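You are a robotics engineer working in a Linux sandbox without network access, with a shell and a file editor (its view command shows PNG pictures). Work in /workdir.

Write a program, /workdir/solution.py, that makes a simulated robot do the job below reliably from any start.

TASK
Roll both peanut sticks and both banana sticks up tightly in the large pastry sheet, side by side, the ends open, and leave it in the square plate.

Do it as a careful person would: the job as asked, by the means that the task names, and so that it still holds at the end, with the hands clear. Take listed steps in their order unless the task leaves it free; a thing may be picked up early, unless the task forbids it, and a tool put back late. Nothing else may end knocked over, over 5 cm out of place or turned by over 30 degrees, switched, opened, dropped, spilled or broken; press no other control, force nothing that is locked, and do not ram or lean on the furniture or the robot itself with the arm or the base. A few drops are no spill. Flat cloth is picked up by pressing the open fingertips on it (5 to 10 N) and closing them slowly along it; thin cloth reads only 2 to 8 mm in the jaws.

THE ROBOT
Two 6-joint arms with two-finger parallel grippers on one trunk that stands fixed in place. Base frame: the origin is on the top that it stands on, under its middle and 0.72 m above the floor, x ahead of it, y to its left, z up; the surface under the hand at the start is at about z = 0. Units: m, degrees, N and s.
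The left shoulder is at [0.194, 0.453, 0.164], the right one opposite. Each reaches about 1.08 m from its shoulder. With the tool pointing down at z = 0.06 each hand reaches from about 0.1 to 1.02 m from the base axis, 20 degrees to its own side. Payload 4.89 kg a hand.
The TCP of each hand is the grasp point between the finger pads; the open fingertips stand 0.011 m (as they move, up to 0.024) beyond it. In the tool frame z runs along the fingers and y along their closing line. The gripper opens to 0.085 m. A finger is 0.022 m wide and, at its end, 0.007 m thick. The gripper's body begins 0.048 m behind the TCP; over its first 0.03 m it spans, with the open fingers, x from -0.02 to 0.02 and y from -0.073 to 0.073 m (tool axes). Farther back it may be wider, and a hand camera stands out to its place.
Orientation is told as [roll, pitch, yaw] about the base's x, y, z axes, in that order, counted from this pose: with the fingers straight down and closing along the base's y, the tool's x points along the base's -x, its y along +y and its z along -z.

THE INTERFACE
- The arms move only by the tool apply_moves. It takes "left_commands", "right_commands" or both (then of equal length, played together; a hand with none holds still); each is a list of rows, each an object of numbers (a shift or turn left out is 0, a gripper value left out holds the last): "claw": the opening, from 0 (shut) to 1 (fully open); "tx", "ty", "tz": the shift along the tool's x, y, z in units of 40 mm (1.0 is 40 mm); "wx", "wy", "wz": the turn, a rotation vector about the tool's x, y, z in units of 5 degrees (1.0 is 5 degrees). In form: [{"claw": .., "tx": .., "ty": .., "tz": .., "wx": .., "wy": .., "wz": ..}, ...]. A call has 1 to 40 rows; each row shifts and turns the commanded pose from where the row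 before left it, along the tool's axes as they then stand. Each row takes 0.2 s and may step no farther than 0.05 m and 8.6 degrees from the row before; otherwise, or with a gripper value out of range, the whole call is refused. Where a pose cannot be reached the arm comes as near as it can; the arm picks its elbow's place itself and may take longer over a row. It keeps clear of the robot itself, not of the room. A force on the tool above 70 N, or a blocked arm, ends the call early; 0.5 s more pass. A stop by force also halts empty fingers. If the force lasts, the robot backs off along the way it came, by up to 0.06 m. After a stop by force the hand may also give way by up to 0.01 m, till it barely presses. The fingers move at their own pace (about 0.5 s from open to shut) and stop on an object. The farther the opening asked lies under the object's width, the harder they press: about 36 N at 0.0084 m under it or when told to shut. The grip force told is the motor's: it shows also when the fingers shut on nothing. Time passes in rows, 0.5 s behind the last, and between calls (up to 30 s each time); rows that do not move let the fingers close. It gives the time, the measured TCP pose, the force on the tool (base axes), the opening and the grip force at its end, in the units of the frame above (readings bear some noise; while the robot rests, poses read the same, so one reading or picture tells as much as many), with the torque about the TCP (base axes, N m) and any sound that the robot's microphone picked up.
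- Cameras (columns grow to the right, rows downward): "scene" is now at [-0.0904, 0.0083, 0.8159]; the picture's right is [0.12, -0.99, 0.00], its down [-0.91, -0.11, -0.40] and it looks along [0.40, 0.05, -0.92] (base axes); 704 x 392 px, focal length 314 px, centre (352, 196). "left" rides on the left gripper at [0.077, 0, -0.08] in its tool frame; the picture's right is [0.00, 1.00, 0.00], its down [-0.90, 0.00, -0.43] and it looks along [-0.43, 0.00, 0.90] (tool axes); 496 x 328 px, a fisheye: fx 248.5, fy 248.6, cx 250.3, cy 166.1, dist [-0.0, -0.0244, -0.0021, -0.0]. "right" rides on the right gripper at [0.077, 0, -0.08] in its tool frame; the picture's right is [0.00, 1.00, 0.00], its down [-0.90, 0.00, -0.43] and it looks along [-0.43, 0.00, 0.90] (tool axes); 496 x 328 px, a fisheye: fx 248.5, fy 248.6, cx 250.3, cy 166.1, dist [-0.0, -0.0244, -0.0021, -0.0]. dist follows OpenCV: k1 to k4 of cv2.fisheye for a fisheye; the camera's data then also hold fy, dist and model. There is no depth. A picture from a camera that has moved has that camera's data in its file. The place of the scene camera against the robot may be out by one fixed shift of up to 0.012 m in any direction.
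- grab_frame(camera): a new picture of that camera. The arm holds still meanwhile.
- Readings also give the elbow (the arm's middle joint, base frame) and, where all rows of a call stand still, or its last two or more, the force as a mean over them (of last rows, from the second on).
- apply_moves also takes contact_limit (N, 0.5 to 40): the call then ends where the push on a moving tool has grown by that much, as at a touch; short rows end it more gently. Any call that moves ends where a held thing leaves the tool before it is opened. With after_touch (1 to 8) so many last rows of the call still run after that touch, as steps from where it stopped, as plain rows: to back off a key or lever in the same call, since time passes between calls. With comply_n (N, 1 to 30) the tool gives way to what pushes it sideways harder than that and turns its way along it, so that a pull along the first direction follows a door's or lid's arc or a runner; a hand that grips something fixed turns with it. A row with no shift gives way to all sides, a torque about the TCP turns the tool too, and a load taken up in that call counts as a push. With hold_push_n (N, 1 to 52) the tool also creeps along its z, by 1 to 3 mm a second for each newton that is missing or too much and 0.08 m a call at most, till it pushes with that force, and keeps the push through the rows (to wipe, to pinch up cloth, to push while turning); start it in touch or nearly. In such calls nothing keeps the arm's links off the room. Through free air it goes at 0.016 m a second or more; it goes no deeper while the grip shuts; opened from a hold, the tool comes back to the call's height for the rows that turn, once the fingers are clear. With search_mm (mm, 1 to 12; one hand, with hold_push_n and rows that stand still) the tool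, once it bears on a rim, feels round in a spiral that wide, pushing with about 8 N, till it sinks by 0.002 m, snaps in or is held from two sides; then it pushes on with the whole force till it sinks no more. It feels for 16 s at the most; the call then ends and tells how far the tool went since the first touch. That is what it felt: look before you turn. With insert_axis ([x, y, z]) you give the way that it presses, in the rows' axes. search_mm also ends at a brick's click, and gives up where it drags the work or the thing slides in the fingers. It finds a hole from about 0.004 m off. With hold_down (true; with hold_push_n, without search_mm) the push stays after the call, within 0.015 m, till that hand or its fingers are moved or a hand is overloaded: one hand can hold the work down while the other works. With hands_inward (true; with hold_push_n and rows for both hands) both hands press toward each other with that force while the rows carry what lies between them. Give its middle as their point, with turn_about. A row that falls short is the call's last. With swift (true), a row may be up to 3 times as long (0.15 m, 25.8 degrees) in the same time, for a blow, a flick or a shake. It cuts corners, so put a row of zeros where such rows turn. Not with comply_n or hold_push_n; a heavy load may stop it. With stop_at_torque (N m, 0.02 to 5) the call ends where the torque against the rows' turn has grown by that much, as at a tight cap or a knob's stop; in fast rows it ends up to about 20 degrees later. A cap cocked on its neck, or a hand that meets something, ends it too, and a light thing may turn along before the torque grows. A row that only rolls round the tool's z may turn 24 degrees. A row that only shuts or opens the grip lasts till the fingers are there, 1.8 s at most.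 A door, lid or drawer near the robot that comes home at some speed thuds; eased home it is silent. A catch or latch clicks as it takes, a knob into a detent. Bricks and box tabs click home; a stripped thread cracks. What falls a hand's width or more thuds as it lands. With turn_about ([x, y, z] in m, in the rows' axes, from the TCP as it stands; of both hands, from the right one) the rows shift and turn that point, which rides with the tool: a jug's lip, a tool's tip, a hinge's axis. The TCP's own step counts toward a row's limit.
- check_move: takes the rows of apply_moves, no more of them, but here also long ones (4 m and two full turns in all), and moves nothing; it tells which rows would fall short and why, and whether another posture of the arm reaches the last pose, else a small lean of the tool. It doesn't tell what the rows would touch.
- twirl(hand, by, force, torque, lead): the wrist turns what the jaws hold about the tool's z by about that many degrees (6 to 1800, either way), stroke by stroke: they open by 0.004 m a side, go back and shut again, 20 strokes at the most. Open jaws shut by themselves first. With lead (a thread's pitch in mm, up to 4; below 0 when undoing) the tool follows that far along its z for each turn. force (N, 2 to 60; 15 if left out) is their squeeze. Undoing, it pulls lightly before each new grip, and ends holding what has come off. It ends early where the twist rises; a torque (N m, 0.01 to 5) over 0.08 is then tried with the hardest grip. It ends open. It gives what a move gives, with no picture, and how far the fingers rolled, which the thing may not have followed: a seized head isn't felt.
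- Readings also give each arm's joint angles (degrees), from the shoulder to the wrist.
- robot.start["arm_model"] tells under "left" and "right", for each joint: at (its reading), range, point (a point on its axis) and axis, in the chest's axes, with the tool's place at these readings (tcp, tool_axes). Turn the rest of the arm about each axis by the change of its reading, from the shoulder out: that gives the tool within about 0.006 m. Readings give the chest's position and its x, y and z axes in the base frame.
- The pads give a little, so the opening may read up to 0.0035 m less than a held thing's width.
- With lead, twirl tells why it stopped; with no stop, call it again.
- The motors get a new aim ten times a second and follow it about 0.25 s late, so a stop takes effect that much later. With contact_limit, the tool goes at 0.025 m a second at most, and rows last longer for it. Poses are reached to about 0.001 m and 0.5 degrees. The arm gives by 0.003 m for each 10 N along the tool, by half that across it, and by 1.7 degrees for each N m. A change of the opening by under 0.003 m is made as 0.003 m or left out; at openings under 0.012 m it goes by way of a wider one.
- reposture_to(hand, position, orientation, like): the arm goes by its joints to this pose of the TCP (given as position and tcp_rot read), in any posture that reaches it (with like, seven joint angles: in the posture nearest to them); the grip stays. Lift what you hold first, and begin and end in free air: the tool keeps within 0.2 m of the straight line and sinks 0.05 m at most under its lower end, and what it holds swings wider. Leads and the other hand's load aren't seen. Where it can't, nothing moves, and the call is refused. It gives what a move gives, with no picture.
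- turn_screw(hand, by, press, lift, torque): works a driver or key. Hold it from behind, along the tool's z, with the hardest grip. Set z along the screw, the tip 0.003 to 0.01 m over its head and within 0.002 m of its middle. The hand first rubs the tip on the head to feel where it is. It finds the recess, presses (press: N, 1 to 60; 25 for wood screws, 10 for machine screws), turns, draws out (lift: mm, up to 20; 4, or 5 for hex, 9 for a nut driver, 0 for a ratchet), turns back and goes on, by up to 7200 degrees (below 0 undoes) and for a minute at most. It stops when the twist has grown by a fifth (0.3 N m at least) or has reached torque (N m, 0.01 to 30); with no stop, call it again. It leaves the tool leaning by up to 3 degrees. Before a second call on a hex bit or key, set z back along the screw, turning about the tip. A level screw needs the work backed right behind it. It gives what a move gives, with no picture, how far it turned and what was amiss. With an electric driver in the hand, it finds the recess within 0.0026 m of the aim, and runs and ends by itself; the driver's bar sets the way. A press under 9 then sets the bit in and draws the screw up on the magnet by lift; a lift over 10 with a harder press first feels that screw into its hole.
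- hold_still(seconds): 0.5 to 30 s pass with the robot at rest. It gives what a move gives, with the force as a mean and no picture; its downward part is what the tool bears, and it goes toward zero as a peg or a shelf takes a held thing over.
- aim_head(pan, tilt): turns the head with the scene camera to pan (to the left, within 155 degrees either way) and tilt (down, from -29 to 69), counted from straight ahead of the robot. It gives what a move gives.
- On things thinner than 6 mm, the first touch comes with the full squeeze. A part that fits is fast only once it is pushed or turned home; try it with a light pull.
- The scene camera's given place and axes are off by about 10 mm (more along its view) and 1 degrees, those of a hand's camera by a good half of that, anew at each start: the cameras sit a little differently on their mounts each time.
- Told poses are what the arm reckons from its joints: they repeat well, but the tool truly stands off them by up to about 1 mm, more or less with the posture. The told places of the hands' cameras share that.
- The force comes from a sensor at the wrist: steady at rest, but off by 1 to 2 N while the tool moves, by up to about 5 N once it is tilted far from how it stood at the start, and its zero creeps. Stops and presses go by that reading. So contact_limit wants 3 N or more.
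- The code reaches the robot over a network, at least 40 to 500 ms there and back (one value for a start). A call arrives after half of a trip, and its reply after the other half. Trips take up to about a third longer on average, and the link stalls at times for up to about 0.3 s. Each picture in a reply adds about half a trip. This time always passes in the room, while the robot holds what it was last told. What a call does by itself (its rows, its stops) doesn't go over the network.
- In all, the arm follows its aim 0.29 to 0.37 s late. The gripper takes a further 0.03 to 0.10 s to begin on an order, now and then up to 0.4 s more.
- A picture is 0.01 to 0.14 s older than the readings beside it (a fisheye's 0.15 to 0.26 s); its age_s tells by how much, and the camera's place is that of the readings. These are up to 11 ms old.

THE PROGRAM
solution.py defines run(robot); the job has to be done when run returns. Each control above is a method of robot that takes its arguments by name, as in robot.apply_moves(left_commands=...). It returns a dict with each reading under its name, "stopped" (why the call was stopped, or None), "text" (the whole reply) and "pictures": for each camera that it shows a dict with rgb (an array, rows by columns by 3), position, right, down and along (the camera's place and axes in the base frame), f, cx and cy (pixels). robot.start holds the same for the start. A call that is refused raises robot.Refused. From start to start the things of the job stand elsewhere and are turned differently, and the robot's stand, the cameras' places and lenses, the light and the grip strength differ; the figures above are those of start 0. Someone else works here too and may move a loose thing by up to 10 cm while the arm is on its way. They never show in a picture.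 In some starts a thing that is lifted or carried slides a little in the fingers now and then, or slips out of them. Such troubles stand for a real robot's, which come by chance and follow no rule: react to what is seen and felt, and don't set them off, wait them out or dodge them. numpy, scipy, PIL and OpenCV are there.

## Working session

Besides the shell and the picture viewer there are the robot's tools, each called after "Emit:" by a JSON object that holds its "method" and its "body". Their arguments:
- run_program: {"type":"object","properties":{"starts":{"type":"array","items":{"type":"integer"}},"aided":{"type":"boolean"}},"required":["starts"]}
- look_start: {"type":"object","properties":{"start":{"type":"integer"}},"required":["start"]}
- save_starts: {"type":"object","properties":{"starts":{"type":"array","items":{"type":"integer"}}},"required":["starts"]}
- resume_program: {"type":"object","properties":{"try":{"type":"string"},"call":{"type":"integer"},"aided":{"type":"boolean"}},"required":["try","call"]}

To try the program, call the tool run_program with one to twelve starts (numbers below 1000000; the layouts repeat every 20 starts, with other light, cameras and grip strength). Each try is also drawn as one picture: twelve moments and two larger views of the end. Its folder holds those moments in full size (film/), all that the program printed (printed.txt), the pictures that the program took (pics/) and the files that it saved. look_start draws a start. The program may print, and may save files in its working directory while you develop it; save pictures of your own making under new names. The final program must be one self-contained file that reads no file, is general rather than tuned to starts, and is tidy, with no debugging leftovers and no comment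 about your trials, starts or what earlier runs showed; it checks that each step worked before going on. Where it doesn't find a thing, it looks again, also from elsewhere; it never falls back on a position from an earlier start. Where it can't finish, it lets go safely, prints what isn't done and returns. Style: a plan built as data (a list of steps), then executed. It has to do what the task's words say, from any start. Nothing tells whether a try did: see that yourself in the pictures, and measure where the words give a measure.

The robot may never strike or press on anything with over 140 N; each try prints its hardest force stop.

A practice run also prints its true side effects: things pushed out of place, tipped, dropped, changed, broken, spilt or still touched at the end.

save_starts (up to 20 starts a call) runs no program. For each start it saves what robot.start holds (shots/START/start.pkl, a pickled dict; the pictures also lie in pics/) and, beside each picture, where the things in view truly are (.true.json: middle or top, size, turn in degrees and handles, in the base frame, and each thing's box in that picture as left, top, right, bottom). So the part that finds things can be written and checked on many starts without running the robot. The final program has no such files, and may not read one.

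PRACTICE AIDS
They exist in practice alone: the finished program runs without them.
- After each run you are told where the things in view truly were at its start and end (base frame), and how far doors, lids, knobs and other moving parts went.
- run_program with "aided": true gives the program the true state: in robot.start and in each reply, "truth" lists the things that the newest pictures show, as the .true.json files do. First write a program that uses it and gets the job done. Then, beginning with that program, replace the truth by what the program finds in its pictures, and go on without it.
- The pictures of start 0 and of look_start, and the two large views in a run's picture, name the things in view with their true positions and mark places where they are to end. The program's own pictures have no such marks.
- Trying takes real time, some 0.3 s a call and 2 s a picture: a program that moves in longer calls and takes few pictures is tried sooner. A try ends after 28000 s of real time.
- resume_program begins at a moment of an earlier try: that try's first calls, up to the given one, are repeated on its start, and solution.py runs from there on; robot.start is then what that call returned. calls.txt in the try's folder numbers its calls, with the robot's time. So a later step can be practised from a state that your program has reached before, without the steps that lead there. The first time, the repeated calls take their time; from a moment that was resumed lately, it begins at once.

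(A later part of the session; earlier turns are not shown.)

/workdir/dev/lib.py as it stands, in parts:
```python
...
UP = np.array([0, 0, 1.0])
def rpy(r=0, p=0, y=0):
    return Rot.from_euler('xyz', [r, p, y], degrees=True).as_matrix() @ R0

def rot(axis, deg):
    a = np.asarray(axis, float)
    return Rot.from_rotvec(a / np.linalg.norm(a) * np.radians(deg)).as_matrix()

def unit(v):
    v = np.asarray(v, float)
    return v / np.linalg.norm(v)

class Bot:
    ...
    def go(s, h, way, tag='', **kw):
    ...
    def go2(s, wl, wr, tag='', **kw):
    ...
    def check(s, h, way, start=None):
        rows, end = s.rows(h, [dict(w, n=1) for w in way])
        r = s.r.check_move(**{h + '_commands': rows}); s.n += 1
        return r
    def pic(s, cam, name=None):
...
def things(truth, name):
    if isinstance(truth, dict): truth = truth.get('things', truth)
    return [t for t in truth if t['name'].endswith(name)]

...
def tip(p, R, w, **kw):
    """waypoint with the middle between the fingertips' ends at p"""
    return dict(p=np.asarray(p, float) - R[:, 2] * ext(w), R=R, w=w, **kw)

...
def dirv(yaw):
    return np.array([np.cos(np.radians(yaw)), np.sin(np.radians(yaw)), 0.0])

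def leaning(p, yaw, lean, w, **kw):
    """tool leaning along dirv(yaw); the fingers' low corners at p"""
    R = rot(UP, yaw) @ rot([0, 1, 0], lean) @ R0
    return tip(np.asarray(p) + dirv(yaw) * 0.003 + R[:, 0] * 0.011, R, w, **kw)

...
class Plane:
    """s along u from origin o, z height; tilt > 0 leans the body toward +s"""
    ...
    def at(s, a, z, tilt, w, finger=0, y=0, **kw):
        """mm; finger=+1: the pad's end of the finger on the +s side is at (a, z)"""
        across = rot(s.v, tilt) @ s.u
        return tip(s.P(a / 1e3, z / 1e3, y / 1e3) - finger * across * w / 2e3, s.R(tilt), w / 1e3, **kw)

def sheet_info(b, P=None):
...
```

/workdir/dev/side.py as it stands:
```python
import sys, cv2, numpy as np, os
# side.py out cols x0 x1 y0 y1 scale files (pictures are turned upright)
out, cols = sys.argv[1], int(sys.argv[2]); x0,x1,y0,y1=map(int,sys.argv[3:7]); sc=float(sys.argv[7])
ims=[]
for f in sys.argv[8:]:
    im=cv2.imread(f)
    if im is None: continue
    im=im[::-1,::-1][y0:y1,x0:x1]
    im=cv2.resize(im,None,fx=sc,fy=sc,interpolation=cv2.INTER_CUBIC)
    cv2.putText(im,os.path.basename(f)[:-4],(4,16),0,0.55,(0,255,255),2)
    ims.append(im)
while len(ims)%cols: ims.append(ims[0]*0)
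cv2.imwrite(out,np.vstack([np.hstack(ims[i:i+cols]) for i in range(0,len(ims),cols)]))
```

```bash
cd /workdir; ls; ls dev runs; cat dev/lib.py; cat dev/e4.py; cat dev/e9.py; cat dev/v.sh dev/mk.sh
```

```text
__pycache__
dev
pics
runs
shots
solution.py
start0
view
dev:
e1.py
e2.py
e3.py
e4.py
e5.py
e6.py
e7.py
e8.py
e9.py
lib.py
mk.sh
sheet.py
side.py
v.sh

runs:
002_start1
003_start3
004_start3
005_start3
006_start3
007_start3
008_start3
009_start3
010_start3
import time, json, pickle
import numpy as np
import cv2
from scipy.spatial.transform import Rotation as Rot

R0 = np.diag([-1.0, 1.0, -1.0])
UP = np.array([0, 0, 1.0])

def rpy(r=0, p=0, y=0):
    return Rot.from_euler('xyz', [r, p, y], degrees=True).as_matrix() @ R0

def rot(axis, deg):
    a = np.asarray(axis, float)
    return Rot.from_rotvec(a / np.linalg.norm(a) * np.radians(deg)).as_matrix()

def unit(v):
    v = np.asarray(v, float)
    return v / np.linalg.norm(v)

class Bot:
    def __init__(s, robot):
        s.r = robot
        s.last = robot.start
        s.cmd = {}
        s.truth = {}
        for h in ('left', 'right'):
            s.sync(h)
        s.n = 0
    def pose(s, h):
        return np.array(s.last[h + '_position'], float), rpy(*s.last[h + '_tcp_rot'])
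    def sync(s, h):
        s.cmd[h] = s.pose(h)
    def rows(s, h, way, start=None):
        """way: list of dicts p,R,w,step,deg,n"""
        p0, Ra = start or s.cmd[h]
        out = []
        for w in way:
            p1 = np.array(w.get('p', p0), float); Rb = w.get('R', Ra)
            rv = Rot.from_matrix(Ra.T @ Rb).as_rotvec()
            n = w.get('n') or max(1, int(np.ceil(max(np.linalg.norm(p1 - p0) / w.get('step', 0.04), np.degrees(np.linalg.norm(rv)) / w.get('deg', 8.0)) - 1e-6)))
            Rc = Ra
            for i in range(n):
                t = Rc.T @ (p1 - p0) / n / 0.04
                a = np.degrees(rv) / n / 5
                row = dict(tx=t[0], ty=t[1], tz=t[2], wx=a[0], wy=a[1], wz=a[2])
                if 'w' in w:
                    ww = w['w']
                    if 'w0' in w: ww = w['w0'] + (w['w'] - w['w0']) * (i + 1) / n
                    row['claw'] = min(1.0, max(0.0, ww / 0.085))
                out.append({k: float(v) for k, v in row.items()})
                Rc = Rc @ Rot.from_rotvec(rv / n).as_matrix()
            p0, Ra = p1, Rb
        return out, (p0, Ra)
    def go(s, h, way, tag='', **kw):
        if isinstance(way, dict): way = [way]
        rows, end = s.rows(h, way)
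        t0 = time.time()
        for i in range(0, len(rows), 40):
            s.last = s.r.apply_moves(**{h + '_commands': rows[i:i + 40]}, **kw)
            s.n += 1
            if s.last['stopped']: break
        if s.last['stopped'] or kw.get('hold_push_n') or kw.get('comply_n'): s.sync(h)
        else: s.cmd[h] = end
        p, R = s.pose(h)
        L = s.last
        if 'short' in L['text']:
            print('SHORT:', [l for l in L['text'].split('\n') if 'short' in l]); s.sync(h)
        print(f"[{s.n}] {tag} {h} rows={len(rows)} t={L['time_s']} real={time.time()-t0:.1f} p={np.round(p,4)} err={np.round((p-end[0])*1000,1)} rot={L[h+'_tcp_rot']} F={L[h+'_contact_force']} w={L[h+'_width']} gf={L[h+'_finger_force']} stop={L['stopped']} pics={list(L.get('pictures',{}) or {})}", flush=True)
        return s.last
    def go2(s, wl, wr, tag='', **kw):
        rl, el = s.rows('left', wl); rr, er = s.rows('right', wr)
        n = max(len(rl), len(rr))
        rl += [{'tx': 0.0}] * (n - len(rl)); rr += [{'tx': 0.0}] * (n - len(rr))
        t0 = time.time()
        for i in range(0, n, 40):
            s.last = s.r.apply_moves(left_commands=rl[i:i + 40], right_commands=rr[i:i + 40], **kw)
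            s.n += 1
            if s.last['stopped']: break
        L = s.last
        for h, e in (('left', el), ('right', er)):
            if s.last['stopped'] or kw.get('hold_push_n'): s.sync(h)
            else: s.cmd[h] = e
            p, R = s.pose(h)
            print(f"[{s.n}] {tag} {h} rows={n} t={L['time_s']} real={time.time()-t0:.1f} p={np.round(p,4)} err={np.round((p-e[0])*1000,1)} rot={L[h+'_tcp_rot']} F={L[h+'_contact_force']} w={L[h+'_width']} gf={L[h+'_finger_force']} stop={L['stopped']}", flush=True)
        return s.last
    def check(s, h, way, start=None):
        rows, end = s.rows(h, [dict(w, n=1) for w in way])
        r = s.r.check_move(**{h + '_commands': rows}); s.n += 1
        return r
    def pic(s, cam, name=None):
        t0 = time.time()
        r = s.r.grab_frame(camera=cam); s.n += 1
        p = r['pictures'][cam]
        s.seen = r.get('truth')
        if name:
            cv2.imwrite(name + '.png', p['rgb'][:, :, ::-1])
            pickle.dump((p, s.seen), open(name + '.pkl', 'wb'))
        print(f'[{s.n}] pic', cam, name, f'real={time.time()-t0:.1f}', flush=True)
        return p

def things(truth, name):
    if isinstance(truth, dict): truth = truth.get('things', truth)
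    return [t for t in truth if t['name'].endswith(name)]

def show(truth):
    if not truth: return
    for t in things(truth, 'stick') + things(truth, 'sheet'):
        print('    ', {k: v for k, v in t.items() if k not in ('box', 'size')})

def ext(w):
    return np.sqrt(0.0571 ** 2 - (w / 2 - 0.005) ** 2) - 0.0325

def tip(p, R, w, **kw):
    """waypoint with the middle between the fingertips' ends at p"""
    return dict(p=np.asarray(p, float) - R[:, 2] * ext(w), R=R, w=w, **kw)

def shut(p, R, w0, w1, n):
    return [tip(p, R, w0 + (w1 - w0) * (i + 1) / n, n=1) for i in range(n)]

def dirv(yaw):
    return np.array([np.cos(np.radians(yaw)), np.sin(np.radians(yaw)), 0.0])

def leaning(p, yaw, lean, w, **kw):
    """tool leaning along dirv(yaw); the fingers' low corners at p"""
    R = rot(UP, yaw) @ rot([0, 1, 0], lean) @ R0
    return tip(np.asarray(p) + dirv(yaw) * 0.003 + R[:, 0] * 0.011, R, w, **kw)

def side_view(b, c, lean=36):
    Rl = rot([1, 0, 0], -lean) @ rpy(0, 0, -90)
    b.go('left', [dict(p=c + [0.03, 0.17, 0.16], R=rpy(0, 0, -90), w=0.085), dict(p=c + [0.0, 0.135, 0.045], R=Rl)], 'side')

class Plane:
    """s along u from origin o, z height; tilt > 0 leans the body toward +s"""
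    def __init__(s, o, yaw, cam=90):
        s.o = np.array([o[0], o[1], 0.0]); s.u = dirv(yaw); s.v = dirv(yaw + 90); s.yaw = yaw; s.cam = cam
    def R(s, tilt):
        return rot(s.v, tilt) @ rpy(0, 0, s.yaw + s.cam)
    def P(s, a, z, y=0):
        return s.o + s.u * a + s.v * y + UP * z
    def at(s, a, z, tilt, w, finger=0, y=0, **kw):
        """mm; finger=+1: the pad's end of the finger on the +s side is at (a, z)"""
        across = rot(s.v, tilt) @ s.u
        return tip(s.P(a / 1e3, z / 1e3, y / 1e3) - finger * across * w / 2e3, s.R(tilt), w / 1e3, **kw)

def sheet_info(b, P=None):
    for t in things(b.seen or [], 'sheet'):
        C = np.array(t['own_corners'])
        if P: C = np.c_[(C - P.o) @ P.u, (C - P.o) @ P.v, C[:, 2]]
        print('    sheet', np.round(C * 1000).astype(int).tolist(), 'top', t['top_z'], 'open', t['lies_open'])
    o = []
    for t in things(b.seen or [], 'stick'):
        c = np.array(t['centre'])
        if P: c = np.array([(c - P.o) @ P.u, (c - P.o) @ P.v, c[2]])
        o.append((t['name'][0], *np.round(c * 1000).astype(int).tolist(), t['yaw'], t['tilt']))
    print('    ', o)
def stack(b, T, c, yaw, off):
    st = sorted(things(T, 'stick'), key=lambda t: t['centre'][1])
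    u = dirv(yaw)
    for k, pair in enumerate((st[:2], st[2:])):
        m = np.mean([t['centre'] for t in pair], 0); m[2] = 0.0062
        ys = pair[0]['yaw']; L = 35
        b.go('left', [leaning(m + [0.02, -0.02, 0.10], ys, L, 0.066), leaning(m + [0, 0, 0.03], ys, L, 0.066)], 'over')
        b.pic('left', f'p{k}a')
        b.go('left', [leaning(m, ys, L, 0.066, step=0.01)] + [leaning(m, ys, L, w, n=1) for w in np.linspace(0.062, 0.034, 7)] + [leaning(m, ys, L, 0.030, n=3)], 'gather')
        q = c + u * off; q[2] = 0.009 + 0.0022 + 0.016 * k + 0.0005
        b.go('left', [leaning(m + [0, 0, 0.05], ys, L, 0.030, step=0.015), leaning(q + [0, 0, 0.03], yaw - 90, L, 0.030)], 'carry')
        b.pic('left', f'p{k}d'); show(b.seen)
        b.go('left', [leaning(q, yaw - 90, L, 0.030, step=0.01), dict(n=1), leaning(q, yaw - 90, L, 0.037, n=3), leaning(q + [0, 0, 0.05], yaw - 90, L, 0.037, step=0.015)], 'place')
        b.pic('left', f'p{k}e'); show(b.seen)

def run(robot):
    b = Bot(robot)
    T = robot.start['truth']
    sh = things(T, 'sheet')[0]; c = np.array(sh['centre'])
    yaw = 0.9; u = dirv(yaw)
    robot.aim_head(pan=-60, tilt=60)
    b.go2([dict(p=[0.42, 0.28, 0.25])], [dict(p=[0.45, -0.4, 0.3])])
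    stack(b, T, c, yaw, -0.021)
    side_view(b, c + u * -0.02)
    b.pic('left', 's0'); show(b.seen)
    Rs = rpy(0, 0, 90 + yaw)
    e = c - u * 0.099; e[2] = 0.009
    w = 0.02
    m = e + u * (0.005 + w / 2)
    b.go('right', [tip(m + [0, 0, 0.1], Rs, w), tip(m + [0, 0, 0.005], Rs, w)], 'over edge')
    print('RESUME', b.n)
    b.go('right', [tip(m + [0, 0, -0.005], Rs, w, step=0.002)], 'touch', contact_limit=3)
    b.pic('left', 's1')
    b.go('right', [dict(n=5, w0=w, w=0.0)], 'pinch', hold_push_n=6)
    b.pic('left', 's2'); b.pic('right', 'r2'); show(b.seen)
    b.go('right', [tip(m + u * 0.015 + [0, 0, 0.04], Rs, 0.0, step=0.01)], 'lift')
    b.pic('left', 's3'); show(b.seen)
    b.go('right', [tip(e + u * 0.055 + [0, 0, 0.05], Rs, 0.0, step=0.01), tip(e + u * 0.072 + [0, 0, 0.042], Rs, 0.0, step=0.01)], 'over')
    b.pic('left', 's4'); show(b.seen)
    b.go('right', [dict(w=0.015, n=2), tip(e + u * 0.075 + [0, 0, 0.09], Rs, 0.015, step=0.015)], 'release')
    b.pic('left', 's5'); b.pic('right', 'r5'); show(b.seen)
def run(robot):
    b = Bot(robot)
    c = np.array([0.25, 0.001, 0.008]); yaw = 0.9
    P = Plane(c - dirv(yaw) * 0.099, yaw)
    def look(n):
        b.pic('right', 'r' + n); sheet_info(b, P)
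    b.go('right', [P.at(99, 100, 0, 40), P.at(99, 13, 0, 40), P.at(99, 7.5, 0, 40, step=0.003)], 'down')
    b.go('right', [dict(n=2)], 'press', hold_push_n=7)
    p, R = b.cmd['right']
    b.go('right', [dict(p=p - P.u * 0.010, n=5)], 'drag 10mm/s', hold_push_n=7)
    look('0')
    p, R = b.cmd['right']
    b.go('right', [dict(p=p - P.u * 0.010, n=1)], 'drag 50mm/s', hold_push_n=7)
    look('1')
    p, R = b.cmd['right']
    b.go('right', [dict(p=p - P.v * 0.010, n=4)], 'drag side', hold_push_n=7)
    look('2')
    p, R = b.cmd['right']
    b.go('right', [dict(R=rot(UP, -20) @ R, n=4)], 'twist', hold_push_n=7)
    look('3')
    b.go('right', [dict(w0=0.04, w=0.03, n=3)], 'close 10', hold_push_n=7)
    look('4')
    b.go('right', [dict(w0=0.03, w=0.045, n=3)], 'open 15', hold_push_n=7)
    look('5')
#!/bin/bash
cd /workdir && date; R=$(ls -d runs/* | tail -1); echo $R; python3 dev/side.py view/s.png ${1:-3} ${2:-150 400 20 190 2} $R/s?.png $R/s??.png $R/r?.png 2>/dev/null
#!/bin/bash
cd /workdir/dev && cat lib.py "$@" > ../solution.py && python3 -m py_compile ../solution.py && date
```

View /workdir/start0/pics/000_scene.png

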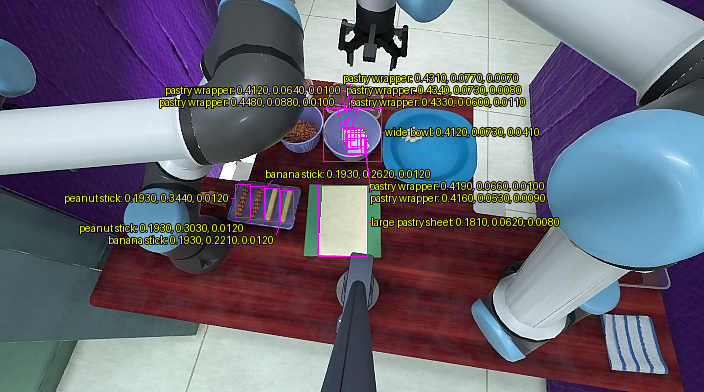

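```bash
cd /workdir; ls runs/010_start3 runs/007_start3; cat runs/010_start3/printed.txt | cut -c1-260; cat dev/side.py dev/sheet.py; python3 dev/sheet.py view/s.png 3 runs/010_start3/r?.png 2>&1 | tail -2
```

```text
runs/007_start3:
calls.txt
film
film.png
pics
printed.txt
r1.pkl
r1.png
r2.pkl
r2.png
r5.pkl
r5.png
s1.pkl
s1.png
s2.pkl
s2.png
s3.pkl
s3.png
s4.pkl
s4.png
s5.pkl
s5.png
solution.py

runs/010_start3:
calls.txt
film
film.png
pics
printed.txt
r0.pkl
r0.png
r1.pkl
r1.png
r2.pkl
r2.png
r3.pkl
r3.png
r4.pkl
r4.png
r5.pkl
r5.png
solution.py
[1] down right rows=17 t=4.1 real=8.7 p=[0.2503 0.0011 0.0314] err=[0.3 0.1 1.3] rot=[-0.1, 0.0, 90.9] F=[1.2, 0.0, 3.1] w=0.0403 gf=0.2 stop=None pics=[]
[2] press right rows=2 t=5.2 real=10.0 p=[0.2505 0.0012 0.0313] err=[0.5 0.2 1.2] rot=[-0.1, 0.0, 90.9] F=[-0.4, -1.3, 8.9] w=0.0403 gf=0.3 stop=None pics=[]
[3] drag 10mm/s right rows=5 t=7.5 real=21.4 p=[0.2425 0.0011 0.0316] err=[2.  0.1 0.3] rot=[-0.8, -0.1, 90.7] F=[6.4, 0.3, 8.7] w=0.0381 gf=2.6 stop=None pics=[]
[4] pic right r0 real=1.7
    sheet [[-3, 63, 8], [-4, -62, 8], [190, -63, 8], [191, 62, 8]] top 0.018 open 1.0
     [('p', 88, 274, 12, 3.0, 0), ('p', 90, 233, 12, 3.0, 0), ('b', 92, 192, 12, 3.0, 0), ('b', 93, 151, 12, 3.0, 0)]
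[5] drag 50mm/s right rows=1 t=8.6 real=8.2 p=[0.2317 0.0013 0.0317] err=[-0.8  0.4  0.1] rot=[-0.7, -0.1, 90.7] F=[5.7, 0.2, 6.9] w=0.0381 gf=2.1 stop=None pics=[]
[6] pic right r1 real=1.7
    sheet [[-14, 63, 8], [-14, -62, 8], [179, -63, 8], [180, 62, 8]] top 0.018 open 1.0
     [('p', 88, 274, 12, 3.0, 0), ('p', 90, 233, 12, 3.0, 0), ('b', 92, 192, 12, 3.0, 0), ('b', 93, 151, 12, 3.0, 0)]
[7] drag side right rows=4 t=10.3 real=14.3 p=[ 0.231  -0.0072  0.0317] err=[-0.9  1.5  0. ] rot=[-0.2, -0.5, 90.7] F=[1.4, 6.9, 7.9] w=0.0374 gf=0.8 stop=None pics=[]
[8] pic right r2 real=1.7
    sheet [[-16, 56, 7], [-18, -69, 7], [179, -70, 8], [178, 55, 8]] top 0.017 open 1.0
     [('p', 88, 274, 12, 3.0, 0), ('p', 90, 233, 12, 3.0, 0), ('b', 92, 192, 12, 3.0, 0), ('b', 93, 151, 12, 3.0, 0)]
[9] twist right rows=4 t=11.9 real=16.5 p=[ 0.2302 -0.0098  0.0319] err=[-0.8 -2.6  0.2] rot=[-0.1, 0.1, 70.9] F=[-0.1, -2.2, 7.9] w=0.0374 gf=0.6 stop=None pics=[]
[10] pic right r3 real=1.9
    sheet [[7, 80, 8], [-33, -38, 0], [152, -102, 8], [192, 18, 8]] top 0.015 open 1.0
     [('p', 88, 274, 12, 3.0, 0), ('p', 90, 233, 12, 3.0, 0), ('b', 92, 192, 12, 3.0, 0), ('b', 93, 151, 12, 3.0, 0)]
[11] close 10 right rows=3 t=13.6 real=16.8 p=[ 0.2301 -0.0094  0.0324] err=[-0.1  0.4  0.5] rot=[0.0, 0.2, 70.9] F=[0.4, -0.5, 4.5] w=0.0307 gf=1.5 stop=None pics=[]
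[12] pic right r4 real=1.9
    sheet [[11, 81, 8], [-31, -36, 0], [150, -100, 8], [189, 19, 8]] top 0.021 open 0.99
     [('p', 88, 274, 12, 3.0, 0), ('p', 90, 233, 12, 3.0, 0), ('b', 92, 192, 12, 3.0, 0), ('b', 93, 151, 12, 3.0, 0)]
[13] open 15 right rows=3 t=15.9 real=20.2 p=[ 0.2303 -0.0093  0.0308] err=[ 0.2  0.1 -1.6] rot=[-0.1, 0.3, 71.0] F=[-0.9, -2.8, 7.2] w=0.0455 gf=0.2 stop=None pics=[]
[14] pic right r5 real=2.3
    sheet [[11, 81, 8], [-31, -36, 0], [150, -100, 8], [189, 19, 8]] top 0.021 open 0.99
     [('p', 88, 274, 12, 3.0, 0), ('p', 90, 233, 12, 3.0, 0), ('b', 92, 192, 12, 3.0, 0), ('b', 93, 151, 12, 3.0, 0)]
import sys, cv2, numpy as np, os
# side.py out cols x0 x1 y0 y1 scale files (pictures are turned upright)
out, cols = sys.argv[1], int(sys.argv[2]); x0,x1,y0,y1=map(int,sys.argv[3:7]); sc=float(sys.argv[7])
ims=[]
for f in sys.argv[8:]:
    im=cv2.imread(f)
    if im is None: continue
    im=im[::-1,::-1][y0:y1,x0:x1]
    im=cv2.resize(im,None,fx=sc,fy=sc,interpolation=cv2.INTER_CUBIC)
    cv2.putText(im,os.path.basename(f)[:-4],(4,16),0,0.55,(0,255,255),2)
    ims.append(im)
while len(ims)%cols: ims.append(ims[0]*0)
cv2.imwrite(out,np.vstack([np.hstack(ims[i:i+cols]) for i in range(0,len(ims),cols)]))
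import sys, glob, cv2, numpy as np, os
# usage: sheet.py out cols scale files...
out, cols, sc = sys.argv[1], int(sys.argv[2]), float(sys.argv[3])
ims=[]
for f in sys.argv[4:]:
    im=cv2.imread(f)
    if im is None: continue
    if im.shape[1]!=496: im=cv2.resize(im,(496,328)) if im.shape[1]!=704 else im[32:360,104:600].copy()
    im=cv2.resize(im,None,fx=sc,fy=sc,interpolation=cv2.INTER_CUBIC)
    cv2.putText(im,os.path.basename(f)[:-4],(4,16),0,0.55,(0,255,255),2)
    ims.append(im)
while len(ims)%cols: ims.append(ims[0]*0)
cv2.imwrite(out,np.vstack([np.hstack(ims[i:i+cols]) for i in range(0,len(ims),cols)]))
                                                   ~~~~~^^^^^^^^^^^^^
ValueError: could not convert string to float: 'runs/010_start3/r0.png'
```

```bash
cd /workdir; cat shots/3/pics/*scene*.true.json | python3 -c "
import json,sys
d=json.load(sys.stdin)
for t in (d if isinstance(d,list) else d.get('things')): print(t)
"; cat runs/007_start3/printed.txt | cut -c1-260; cat dev/e6.py
```

```text
{'name': 'plate', 'top': [0.48, -0.201, 0.004], 'size': [0.137, 0.137], 'yaw': 90.0}
{'name': 'large pastry sheet', 'centre': [0.25, 0.001, 0.008], 'corners': [[0.15, 0.062, 0.008], [0.152, -0.063, 0.008], [0.35, -0.06, 0.008], [0.348, 0.065, 0.008]], 'top_z': 0.008, 'own_corners': [[0.15, 0.062, 0.008], [0.152, -0.063, 0.008], [0.35, -0.06, 0.008], [0.348, 0.065, 0.008]], 'lies_open': 1.0, 'box': [337, 191, 380, 252]}
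{'name': 'peanut stick', 'centre': [0.235, 0.275, 0.012], 'size': [0.095, 0.016, 0.016], 'yaw': 3.0, 'tilt': 0, 'foot_top_z': [0.004, 0.02], 'box': [267, 204, 276, 233]}
{'name': 'peanut stick', 'centre': [0.237, 0.234, 0.012], 'size': [0.095, 0.016, 0.016], 'yaw': 3.0, 'tilt': 0, 'foot_top_z': [0.004, 0.02], 'box': [280, 204, 289, 233]}
{'name': 'banana stick', 'centre': [0.24, 0.193, 0.012], 'size': [0.095, 0.016, 0.016], 'yaw': 3.0, 'tilt': 0, 'foot_top_z': [0.004, 0.02], 'box': [294, 205, 302, 233]}
{'name': 'banana stick', 'centre': [0.242, 0.152, 0.012], 'size': [0.095, 0.016, 0.016], 'yaw': 3.0, 'tilt': 0, 'foot_top_z': [0.004, 0.02], 'box': [307, 205, 315, 233]}
{'name': 'wide bowl', 'centre': [0.462, 0.023, 0.041], 'size': [0.158, 0.158, 0.082], 'yaw': 90.0, 'tilt': 0, 'foot_top_z': [0.0, 0.082], 'box': [331, 130, 382, 176]}
{'name': 'peanut roll', 'centre': [0.538, -0.141, 0.011], 'size': [0.048, 0.01, 0.01], 'yaw': 126.0, 'tilt': 24, 'foot_top_z': [0.003, 0.02], 'box': [398, 143, 408, 150]}
{'name': 'pastry wrapper', 'centre': [0.483, 0.01, 0.011], 'corners': [[0.455, 0.027, 0.008], [0.466, -0.011, 0.01], [0.51, -0.009, 0.022], [0.496, 0.035, 0.009]], 'top_z': 0.022, 'own_corners': [[0.51, -0.009, 0.022], [0.496, 0.035, 0.009], [0.455, 0.027, 0.008], [0.466, -0.011, 0.01]], 'lies_open': 1.0, 'box': [353, 150, 366, 161]}
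{'name': 'peanut roll', 'centre': [0.53, -0.147, 0.009], 'size': [0.065, 0.011, 0.01], 'yaw': 123.0, 'tilt': 0, 'foot_top_z': [0.004, 0.014], 'box': [398, 144, 413, 154]}
{'name': 'pastry wrapper', 'centre': [0.475, -0.001, 0.008], 'corners': [[0.445, 0.015, 0.005], [0.454, -0.022, 0.01], [0.499, -0.017, 0.019], [0.501, 0.021, 0.006]], 'top_z': 0.019, 'own_corners': [[0.499, -0.017, 0.019], [0.501, 0.021, 0.006], [0.445, 0.015, 0.005], [0.454, -0.022, 0.01]], 'lies_open': 1.0}
{'name': 'pastry wrapper', 'centre': [0.48, 0.016, 0.009], 'corners': [[0.448, 0.034, 0.006], [0.462, -0.008, 0.008], [0.514, -0.002, 0.023], [0.493, 0.041, 0.008]], 'top_z': 0.023, 'own_corners': [[0.514, -0.002, 0.023], [0.493, 0.041, 0.008], [0.448, 0.034, 0.006], [0.462, -0.008, 0.008]], 'lies_open': 1.0}
{'name': 'peanut roll', 'centre': [0.521, -0.154, 0.009], 'size': [0.059, 0.011, 0.011], 'yaw': 123.0, 'tilt': 0, 'foot_top_z': [0.004, 0.015], 'box': [401, 147, 414, 155]}
{'name': 'pastry wrapper', 'centre': [0.498, 0.038, 0.01], 'corners': [[0.481, 0.057, 0.004], [0.481, 0.012, 0.004], [0.517, 0.018, 0.02], [0.508, 0.061, 0.027]], 'top_z': 0.027, 'own_corners': [[0.517, 0.018, 0.02], [0.508, 0.061, 0.027], [0.481, 0.057, 0.004], [0.481, 0.012, 0.004]], 'lies_open': 0.93, 'box': [346, 148, 356, 158]}
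{'name': 'pastry wrapper', 'centre': [0.484, 0.023, 0.008], 'corners': [[0.452, 0.038, 0.006], [0.464, -0.001, 0.008], [0.517, 0.007, 0.022], [0.499, 0.046, 0.011]], 'top_z': 0.022, 'own_corners': [[0.517, 0.007, 0.022], [0.499, 0.046, 0.011], [0.452, 0.038, 0.006], [0.464, -0.001, 0.008]], 'lies_open': 1.0, 'box': [350, 147, 362, 165]}
{'name': 'peanut roll', 'centre': [0.619, 0.031, 0.009], 'size': [0.046, 0.012, 0.011], 'yaw': 106.0, 'tilt': 0, 'foot_top_z': [0.003, 0.014], 'box': [350, 125, 362, 129]}
[1] press right rows=6 t=41.8 real=15.2 p=[ 0.1572 -0.0004  0.029 ] err=[0.5 0.1 0.7] rot=[-11.2, -0.2, 90.8] F=[-1.2, -2.5, 6.2] w=0.0281 gf=0.0 stop=None pics=[]
[2] half right rows=5 t=43.5 real=22.2 p=[ 0.1501 -0.0003  0.0313] err=[1.2 0.3 0.9] rot=[-11.3, -0.4, 90.8] F=[3.2, 0.4, 4.5] w=0.0118 gf=2.1 stop=None pics=[]
[3] pic left s1 real=2.0
    sheet [[-5, 63, 14], [-7, -60, 11], [191, -64, 8], [193, 61, 8]] top 0.015 open 1.0
     [('p', 79, -2, 33, -89.0, 0), ('p', 62, -1, 33, -89.0, 0), ('b', 79, 0, 17, -90.0, 0), ('b', 62, 1, 17, -90.0, 0)]
[4] pic right r1 real=3.0
[5] shut right rows=3 t=45.2 real=16.7 p=[ 0.1442 -0.0007  0.0322] err=[ 1.8 -0.   0.8] rot=[-11.7, -0.4, 90.8] F=[5.0, 0.2, 4.6] w=0.0019 gf=8.1 stop=None pics=[]
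[6] pic left s2 real=1.9
    sheet [[-11, 61, 19], [-13, -57, 17], [184, -65, 8], [186, 60, 8]] top 0.019 open 1.0
     [('p', 72, -2, 33, -90.0, 0), ('p', 55, -1, 33, -90.0, 0), ('b', 72, -1, 17, -90.0, 0), ('b', 55, 0, 17, -90.0, 0)]
[7] pic right r2 real=2.6
[8] lift right rows=5 t=47.2 real=20.5 p=[ 0.1657 -0.0006  0.0648] err=[-0.3 -0.3  0.4] rot=[-0.3, -0.4, 90.9] F=[0.5, 0.2, -0.2] w=0.0019 gf=8.3 stop=None pics=[]
[9] pic left s3 real=2.2
    sheet [[12, 61, 53], [5, -58, 52], [183, -65, 8], [185, 61, 8]] top 0.053 open 0.9
     [('p', 71, -2, 33, -90.0, 0), ('p', 55, -1, 33, -89.0, 0), ('b', 72, -1, 17, -90.0, 0), ('b', 55, 0, 17, -90.0, 0)]
[10] over right rows=9 t=50.0 real=30.3 p=[0.2375 0.0004 0.0727] err=[ 0.2 -0.4 -0.2] rot=[19.7, -0.3, 90.7] F=[0.9, -0.3, -1.4] w=0.0015 gf=9.4 stop=None pics=[]
[11] pic left s4 real=1.7
    sheet [[91, 59, 56], [64, -51, 73], [183, -64, 8], [185, 61, 8]] top 0.073 open 0.71
     [('p', 118, -3, 17, -92.0, 180), ('p', 71, -2, 32, -89.0, 10), ('b', 81, -1, 18, -89.0, 55), ('b', 60, 0, 18, -89.0, 31)]
[12] release right rows=5 t=52.1 real=12.0 p=[0.2545 0.0007 0.1139] err=[ 0.1 -0.4  0.8] rot=[19.6, -0.4, 90.7] F=[0.4, -0.7, -1.1] w=0.0141 gf=0.0 stop=None pics=[]
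[13] pic left s5 real=0.7
    sheet [[87, 60, 45], [77, -58, 59], [183, -64, 8], [185, 61, 8]] top 0.059 open 0.74
     [('p', 118, -3, 17, -92.0, 180), ('p', 71, -2, 32, -89.0, 10), ('b', 81, -1, 18, -89.0, 55), ('b', 60, 0, 18, -89.0, 31)]
[14] pic right r5 real=0.8
def run(robot):
    b = Bot(robot)
    c = np.array([0.25, 0.001, 0.008]); yaw = 0.9
    P = Plane(c - dirv(yaw) * 0.099, yaw)
    def look(n):
        b.pic('left', 's' + n); sheet_info(b, P)
    th = -11; w = 28
    b.go('right', [P.at(24, 16, th, w, 1), P.at(24, 9, th, w, 1, step=0.004), P.at(24, 7.5, th, w, 1), dict(n=1)], 'press')
    b.go('right', [P.at(24 - (28 - x), 7.5, th, x, 1, n=1) for x in (25, 22, 19, 16, 13)], 'half')
    look('1'); b.pic('right', 'r1')
    b.go('right', [P.at(24 - (28 - x), 7.5, th, x, 1, n=1) for x in (9, 5, 0)], 'shut')
    look('2'); b.pic('right', 'r2')
    b.go('right', [P.at(0, 14, th, 0), P.at(15, 40, 0, 0, step=0.01)], 'lift')
    look('3')
    b.go('right', [P.at(50, 58, 10, 0, step=0.01), P.at(78, 50, 20, 0, step=0.01)], 'over')
    look('4')
    b.go('right', [P.at(78, 50, 20, 14, n=2), P.at(95, 90, 20, 14, step=0.015)], 'release')
    look('5'); b.pic('right', 'r5')
```

```bash
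cd /workdir; python3 dev/sheet.py view/s.png 3 1.0 runs/010_start3/r?.png; python3 dev/side.py view/s7.png 3 150 400 20 190 2 runs/007_start3/s?.png
```

```text
(no output)
```

View /workdir/view/s.png

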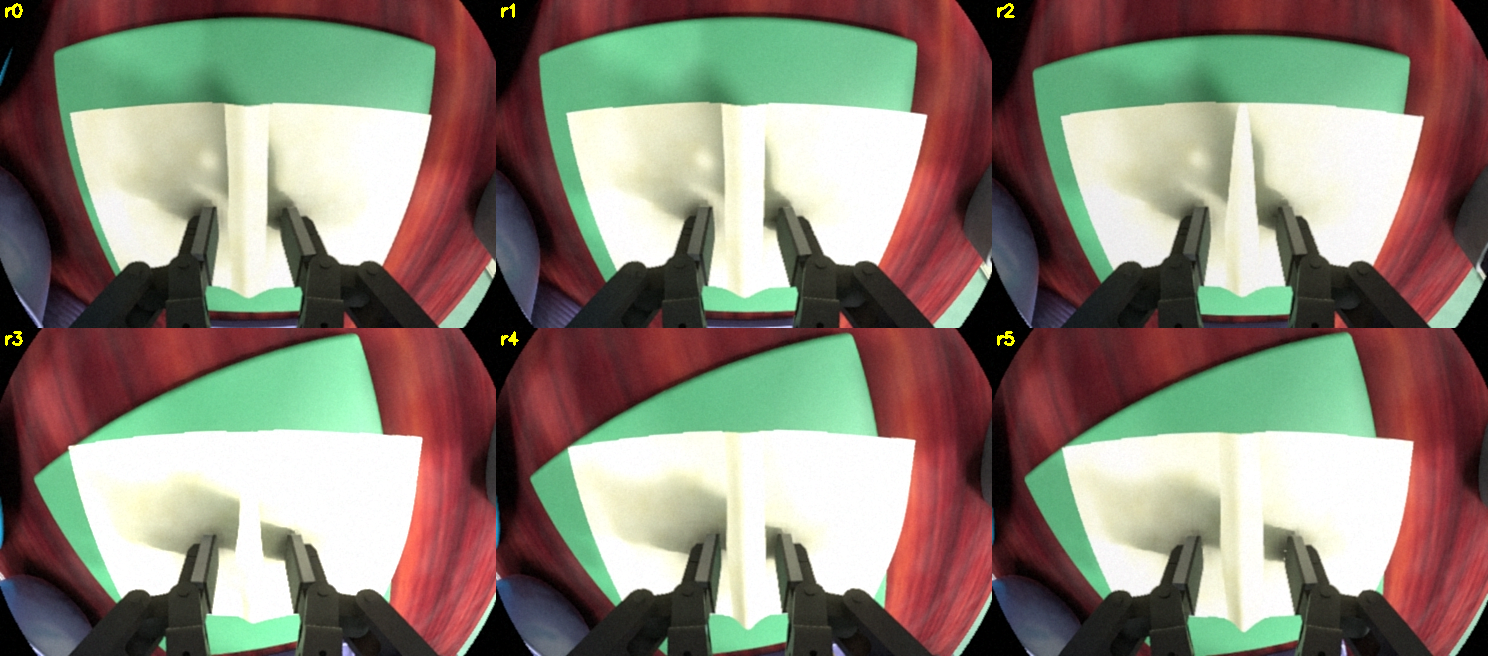

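View /workdir/view/s7.png

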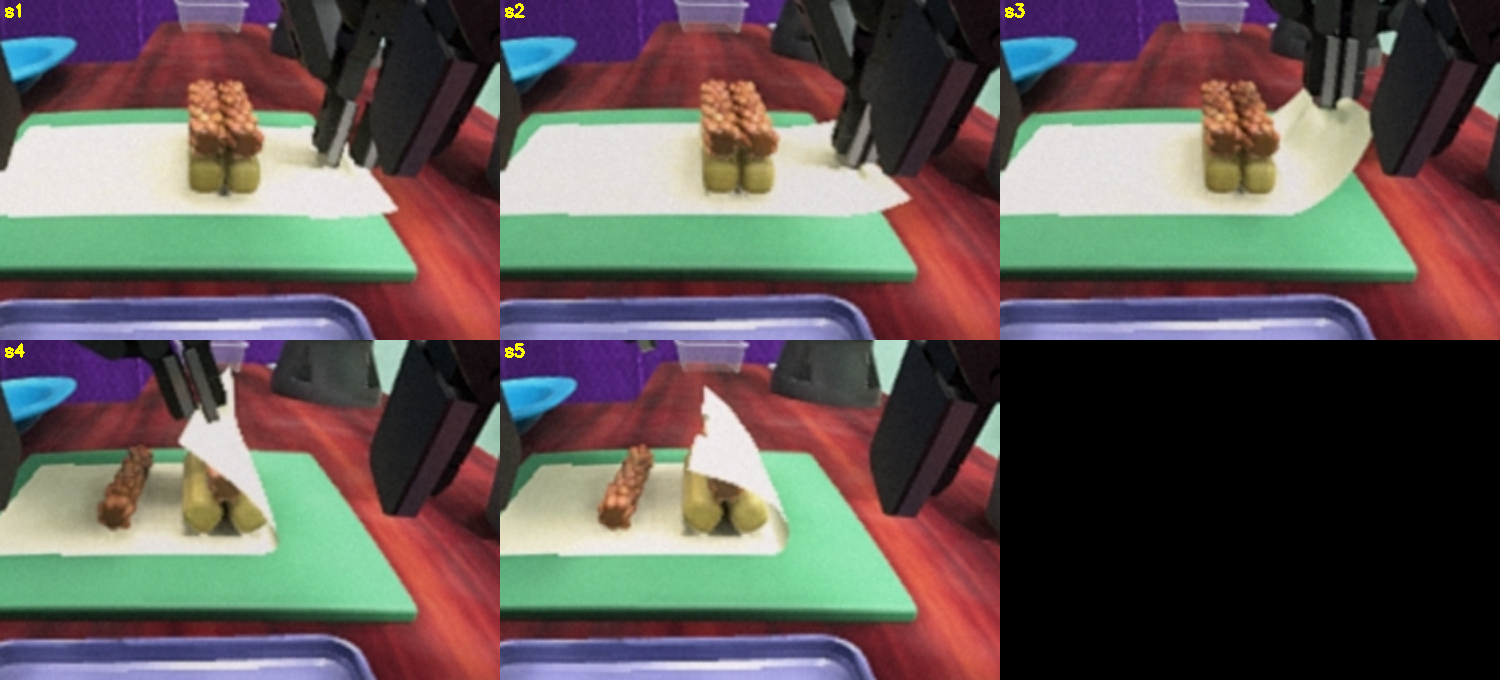

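```bash
cd /workdir/dev; cat >> lib.py <<'EOF'

def observer(b, h, c, az, lean=36, dist=0.135, z=0.05):
    """camera on the far side of the tool from c, looking at c from azimuth az"""
    d = dirv(az)
    R = rot(np.cross(UP, d), lean) @ rpy(0, 0, az + 180)
    p = np.array([c[0], c[1], 0]) + d * dist + UP * z
    return [dict(p=p + UP * 0.12 + d * 0.01, R=R, w=0.085), dict(p=p, R=R)]

def reach(b, h, way, tag=''):
    r = b.check(h, way)
    t = r['text']
    print('CHECK', tag, 'ok' if 'every row is in reach' in t else t[:600].replace('\n', ' | '), flush=True)
    return 'every row is in reach' in t
EOF
cat > e10.py <<'EOF'
def stack2(b, T, q0, yaw, L=25):
    st = sorted(things(T, 'stick'), key=lambda t: t['centre'][1])
    for k, pair in enumerate((st[:2], st[2:])):
        m = np.mean([t['centre'] for t in pair], 0); m[2] = 0.0062
        ys = pair[0]['yaw']; g = (0.030, 0.031)[k]
        b.go('left', [leaning(m + [0.02, -0.02, 0.08], ys, L, 0.066), leaning(m + [0, 0, 0.03], ys, L, 0.066)], 'over')
        b.go('left', [leaning(m, ys, L, 0.066, step=0.01)] + [leaning(m, ys, L, w, n=1) for w in np.linspace(0.062, 0.034, 7)] + [leaning(m, ys, L, g, n=3)], 'gather')
        q = q0.copy(); q[2] = 0.009 + 0.0022 + 0.016 * k + 0.0005
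        b.go('left', [leaning(m + [0, 0, 0.05], ys, L, g, step=0.015), leaning(q + [0, 0, 0.03], yaw, L, g)], 'carry')
        b.go('left', [leaning(q, yaw, L, g, step=0.01), dict(n=1), leaning(q, yaw, L, 0.037, n=3), leaning(q + [0, 0, 0.05], yaw, L, 0.037, step=0.015)], 'place')

def run(robot):
    b = Bot(robot)
    T = robot.start['truth']
    c = np.array([0.25, 0.001, 0.008]); yaw = 0.9
    robot.aim_head(pan=-60, tilt=60)
    w = 0.05
    b.go2([dict(p=[0.36, 0.25, 0.25], R=rpy(0, 0, -45)), tip(c + UP * 0.1, rpy(0, 0, yaw - 90), w)], [dict(p=[0.42, -0.35, 0.3])])
    b.go('left', [tip(c + UP * 0.006, rpy(0, 0, yaw - 90), w, step=0.03), tip(c - UP * 0.0005, rpy(0, 0, yaw - 90), w, step=0.003)], 'down')
    b.go('left', [dict(n=2)], 'press', hold_push_n=6)
    p, R = b.cmd['left']
    b.go('left', [dict(R=rot(UP, 90) @ R, n=12)], 'twist', hold_push_n=6)
    b.go('left', [tip(c + UP * 0.08, rpy(0, 0, yaw), w, step=0.03)], 'up')
    b.pic('left', 'r0'); sheet_info(b)
    C = np.array(things(b.seen, 'sheet')[0]['own_corners'])
    cs = C.mean(0)
    o = np.argsort(C[:, 1]); eA = C[o[:2]].mean(0); eB = C[o[2:]].mean(0)
    u = unit((eB - eA) * [1, 1, 0]); th = np.degrees(np.arctan2(u[1], u[0]))
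    print('A', eA, 'B', eB, 'th', th)
    stack2(b, T, eA + u * 0.084, th - 90)
    b.pic('left', 'r1'); sheet_info(b)
    way = observer(b, 'left', c, 150)
    reach(b, 'left', way, 'obs')
    b.go('left', way, 'observer')
    b.pic('left', 's0')
    P = Plane(eA, th, cam=90)
    b.go('right', [dict(p=[0.33, -0.2, 0.2], R=rpy(0, 0, 90)), P.at(10, 70, -11, 28)], 'over A')
    b.pic('right', 'r2')
    print('RESUME', b.n + 1)
EOF
./mk.sh e10.py
```

```text
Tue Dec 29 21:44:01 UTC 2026
```

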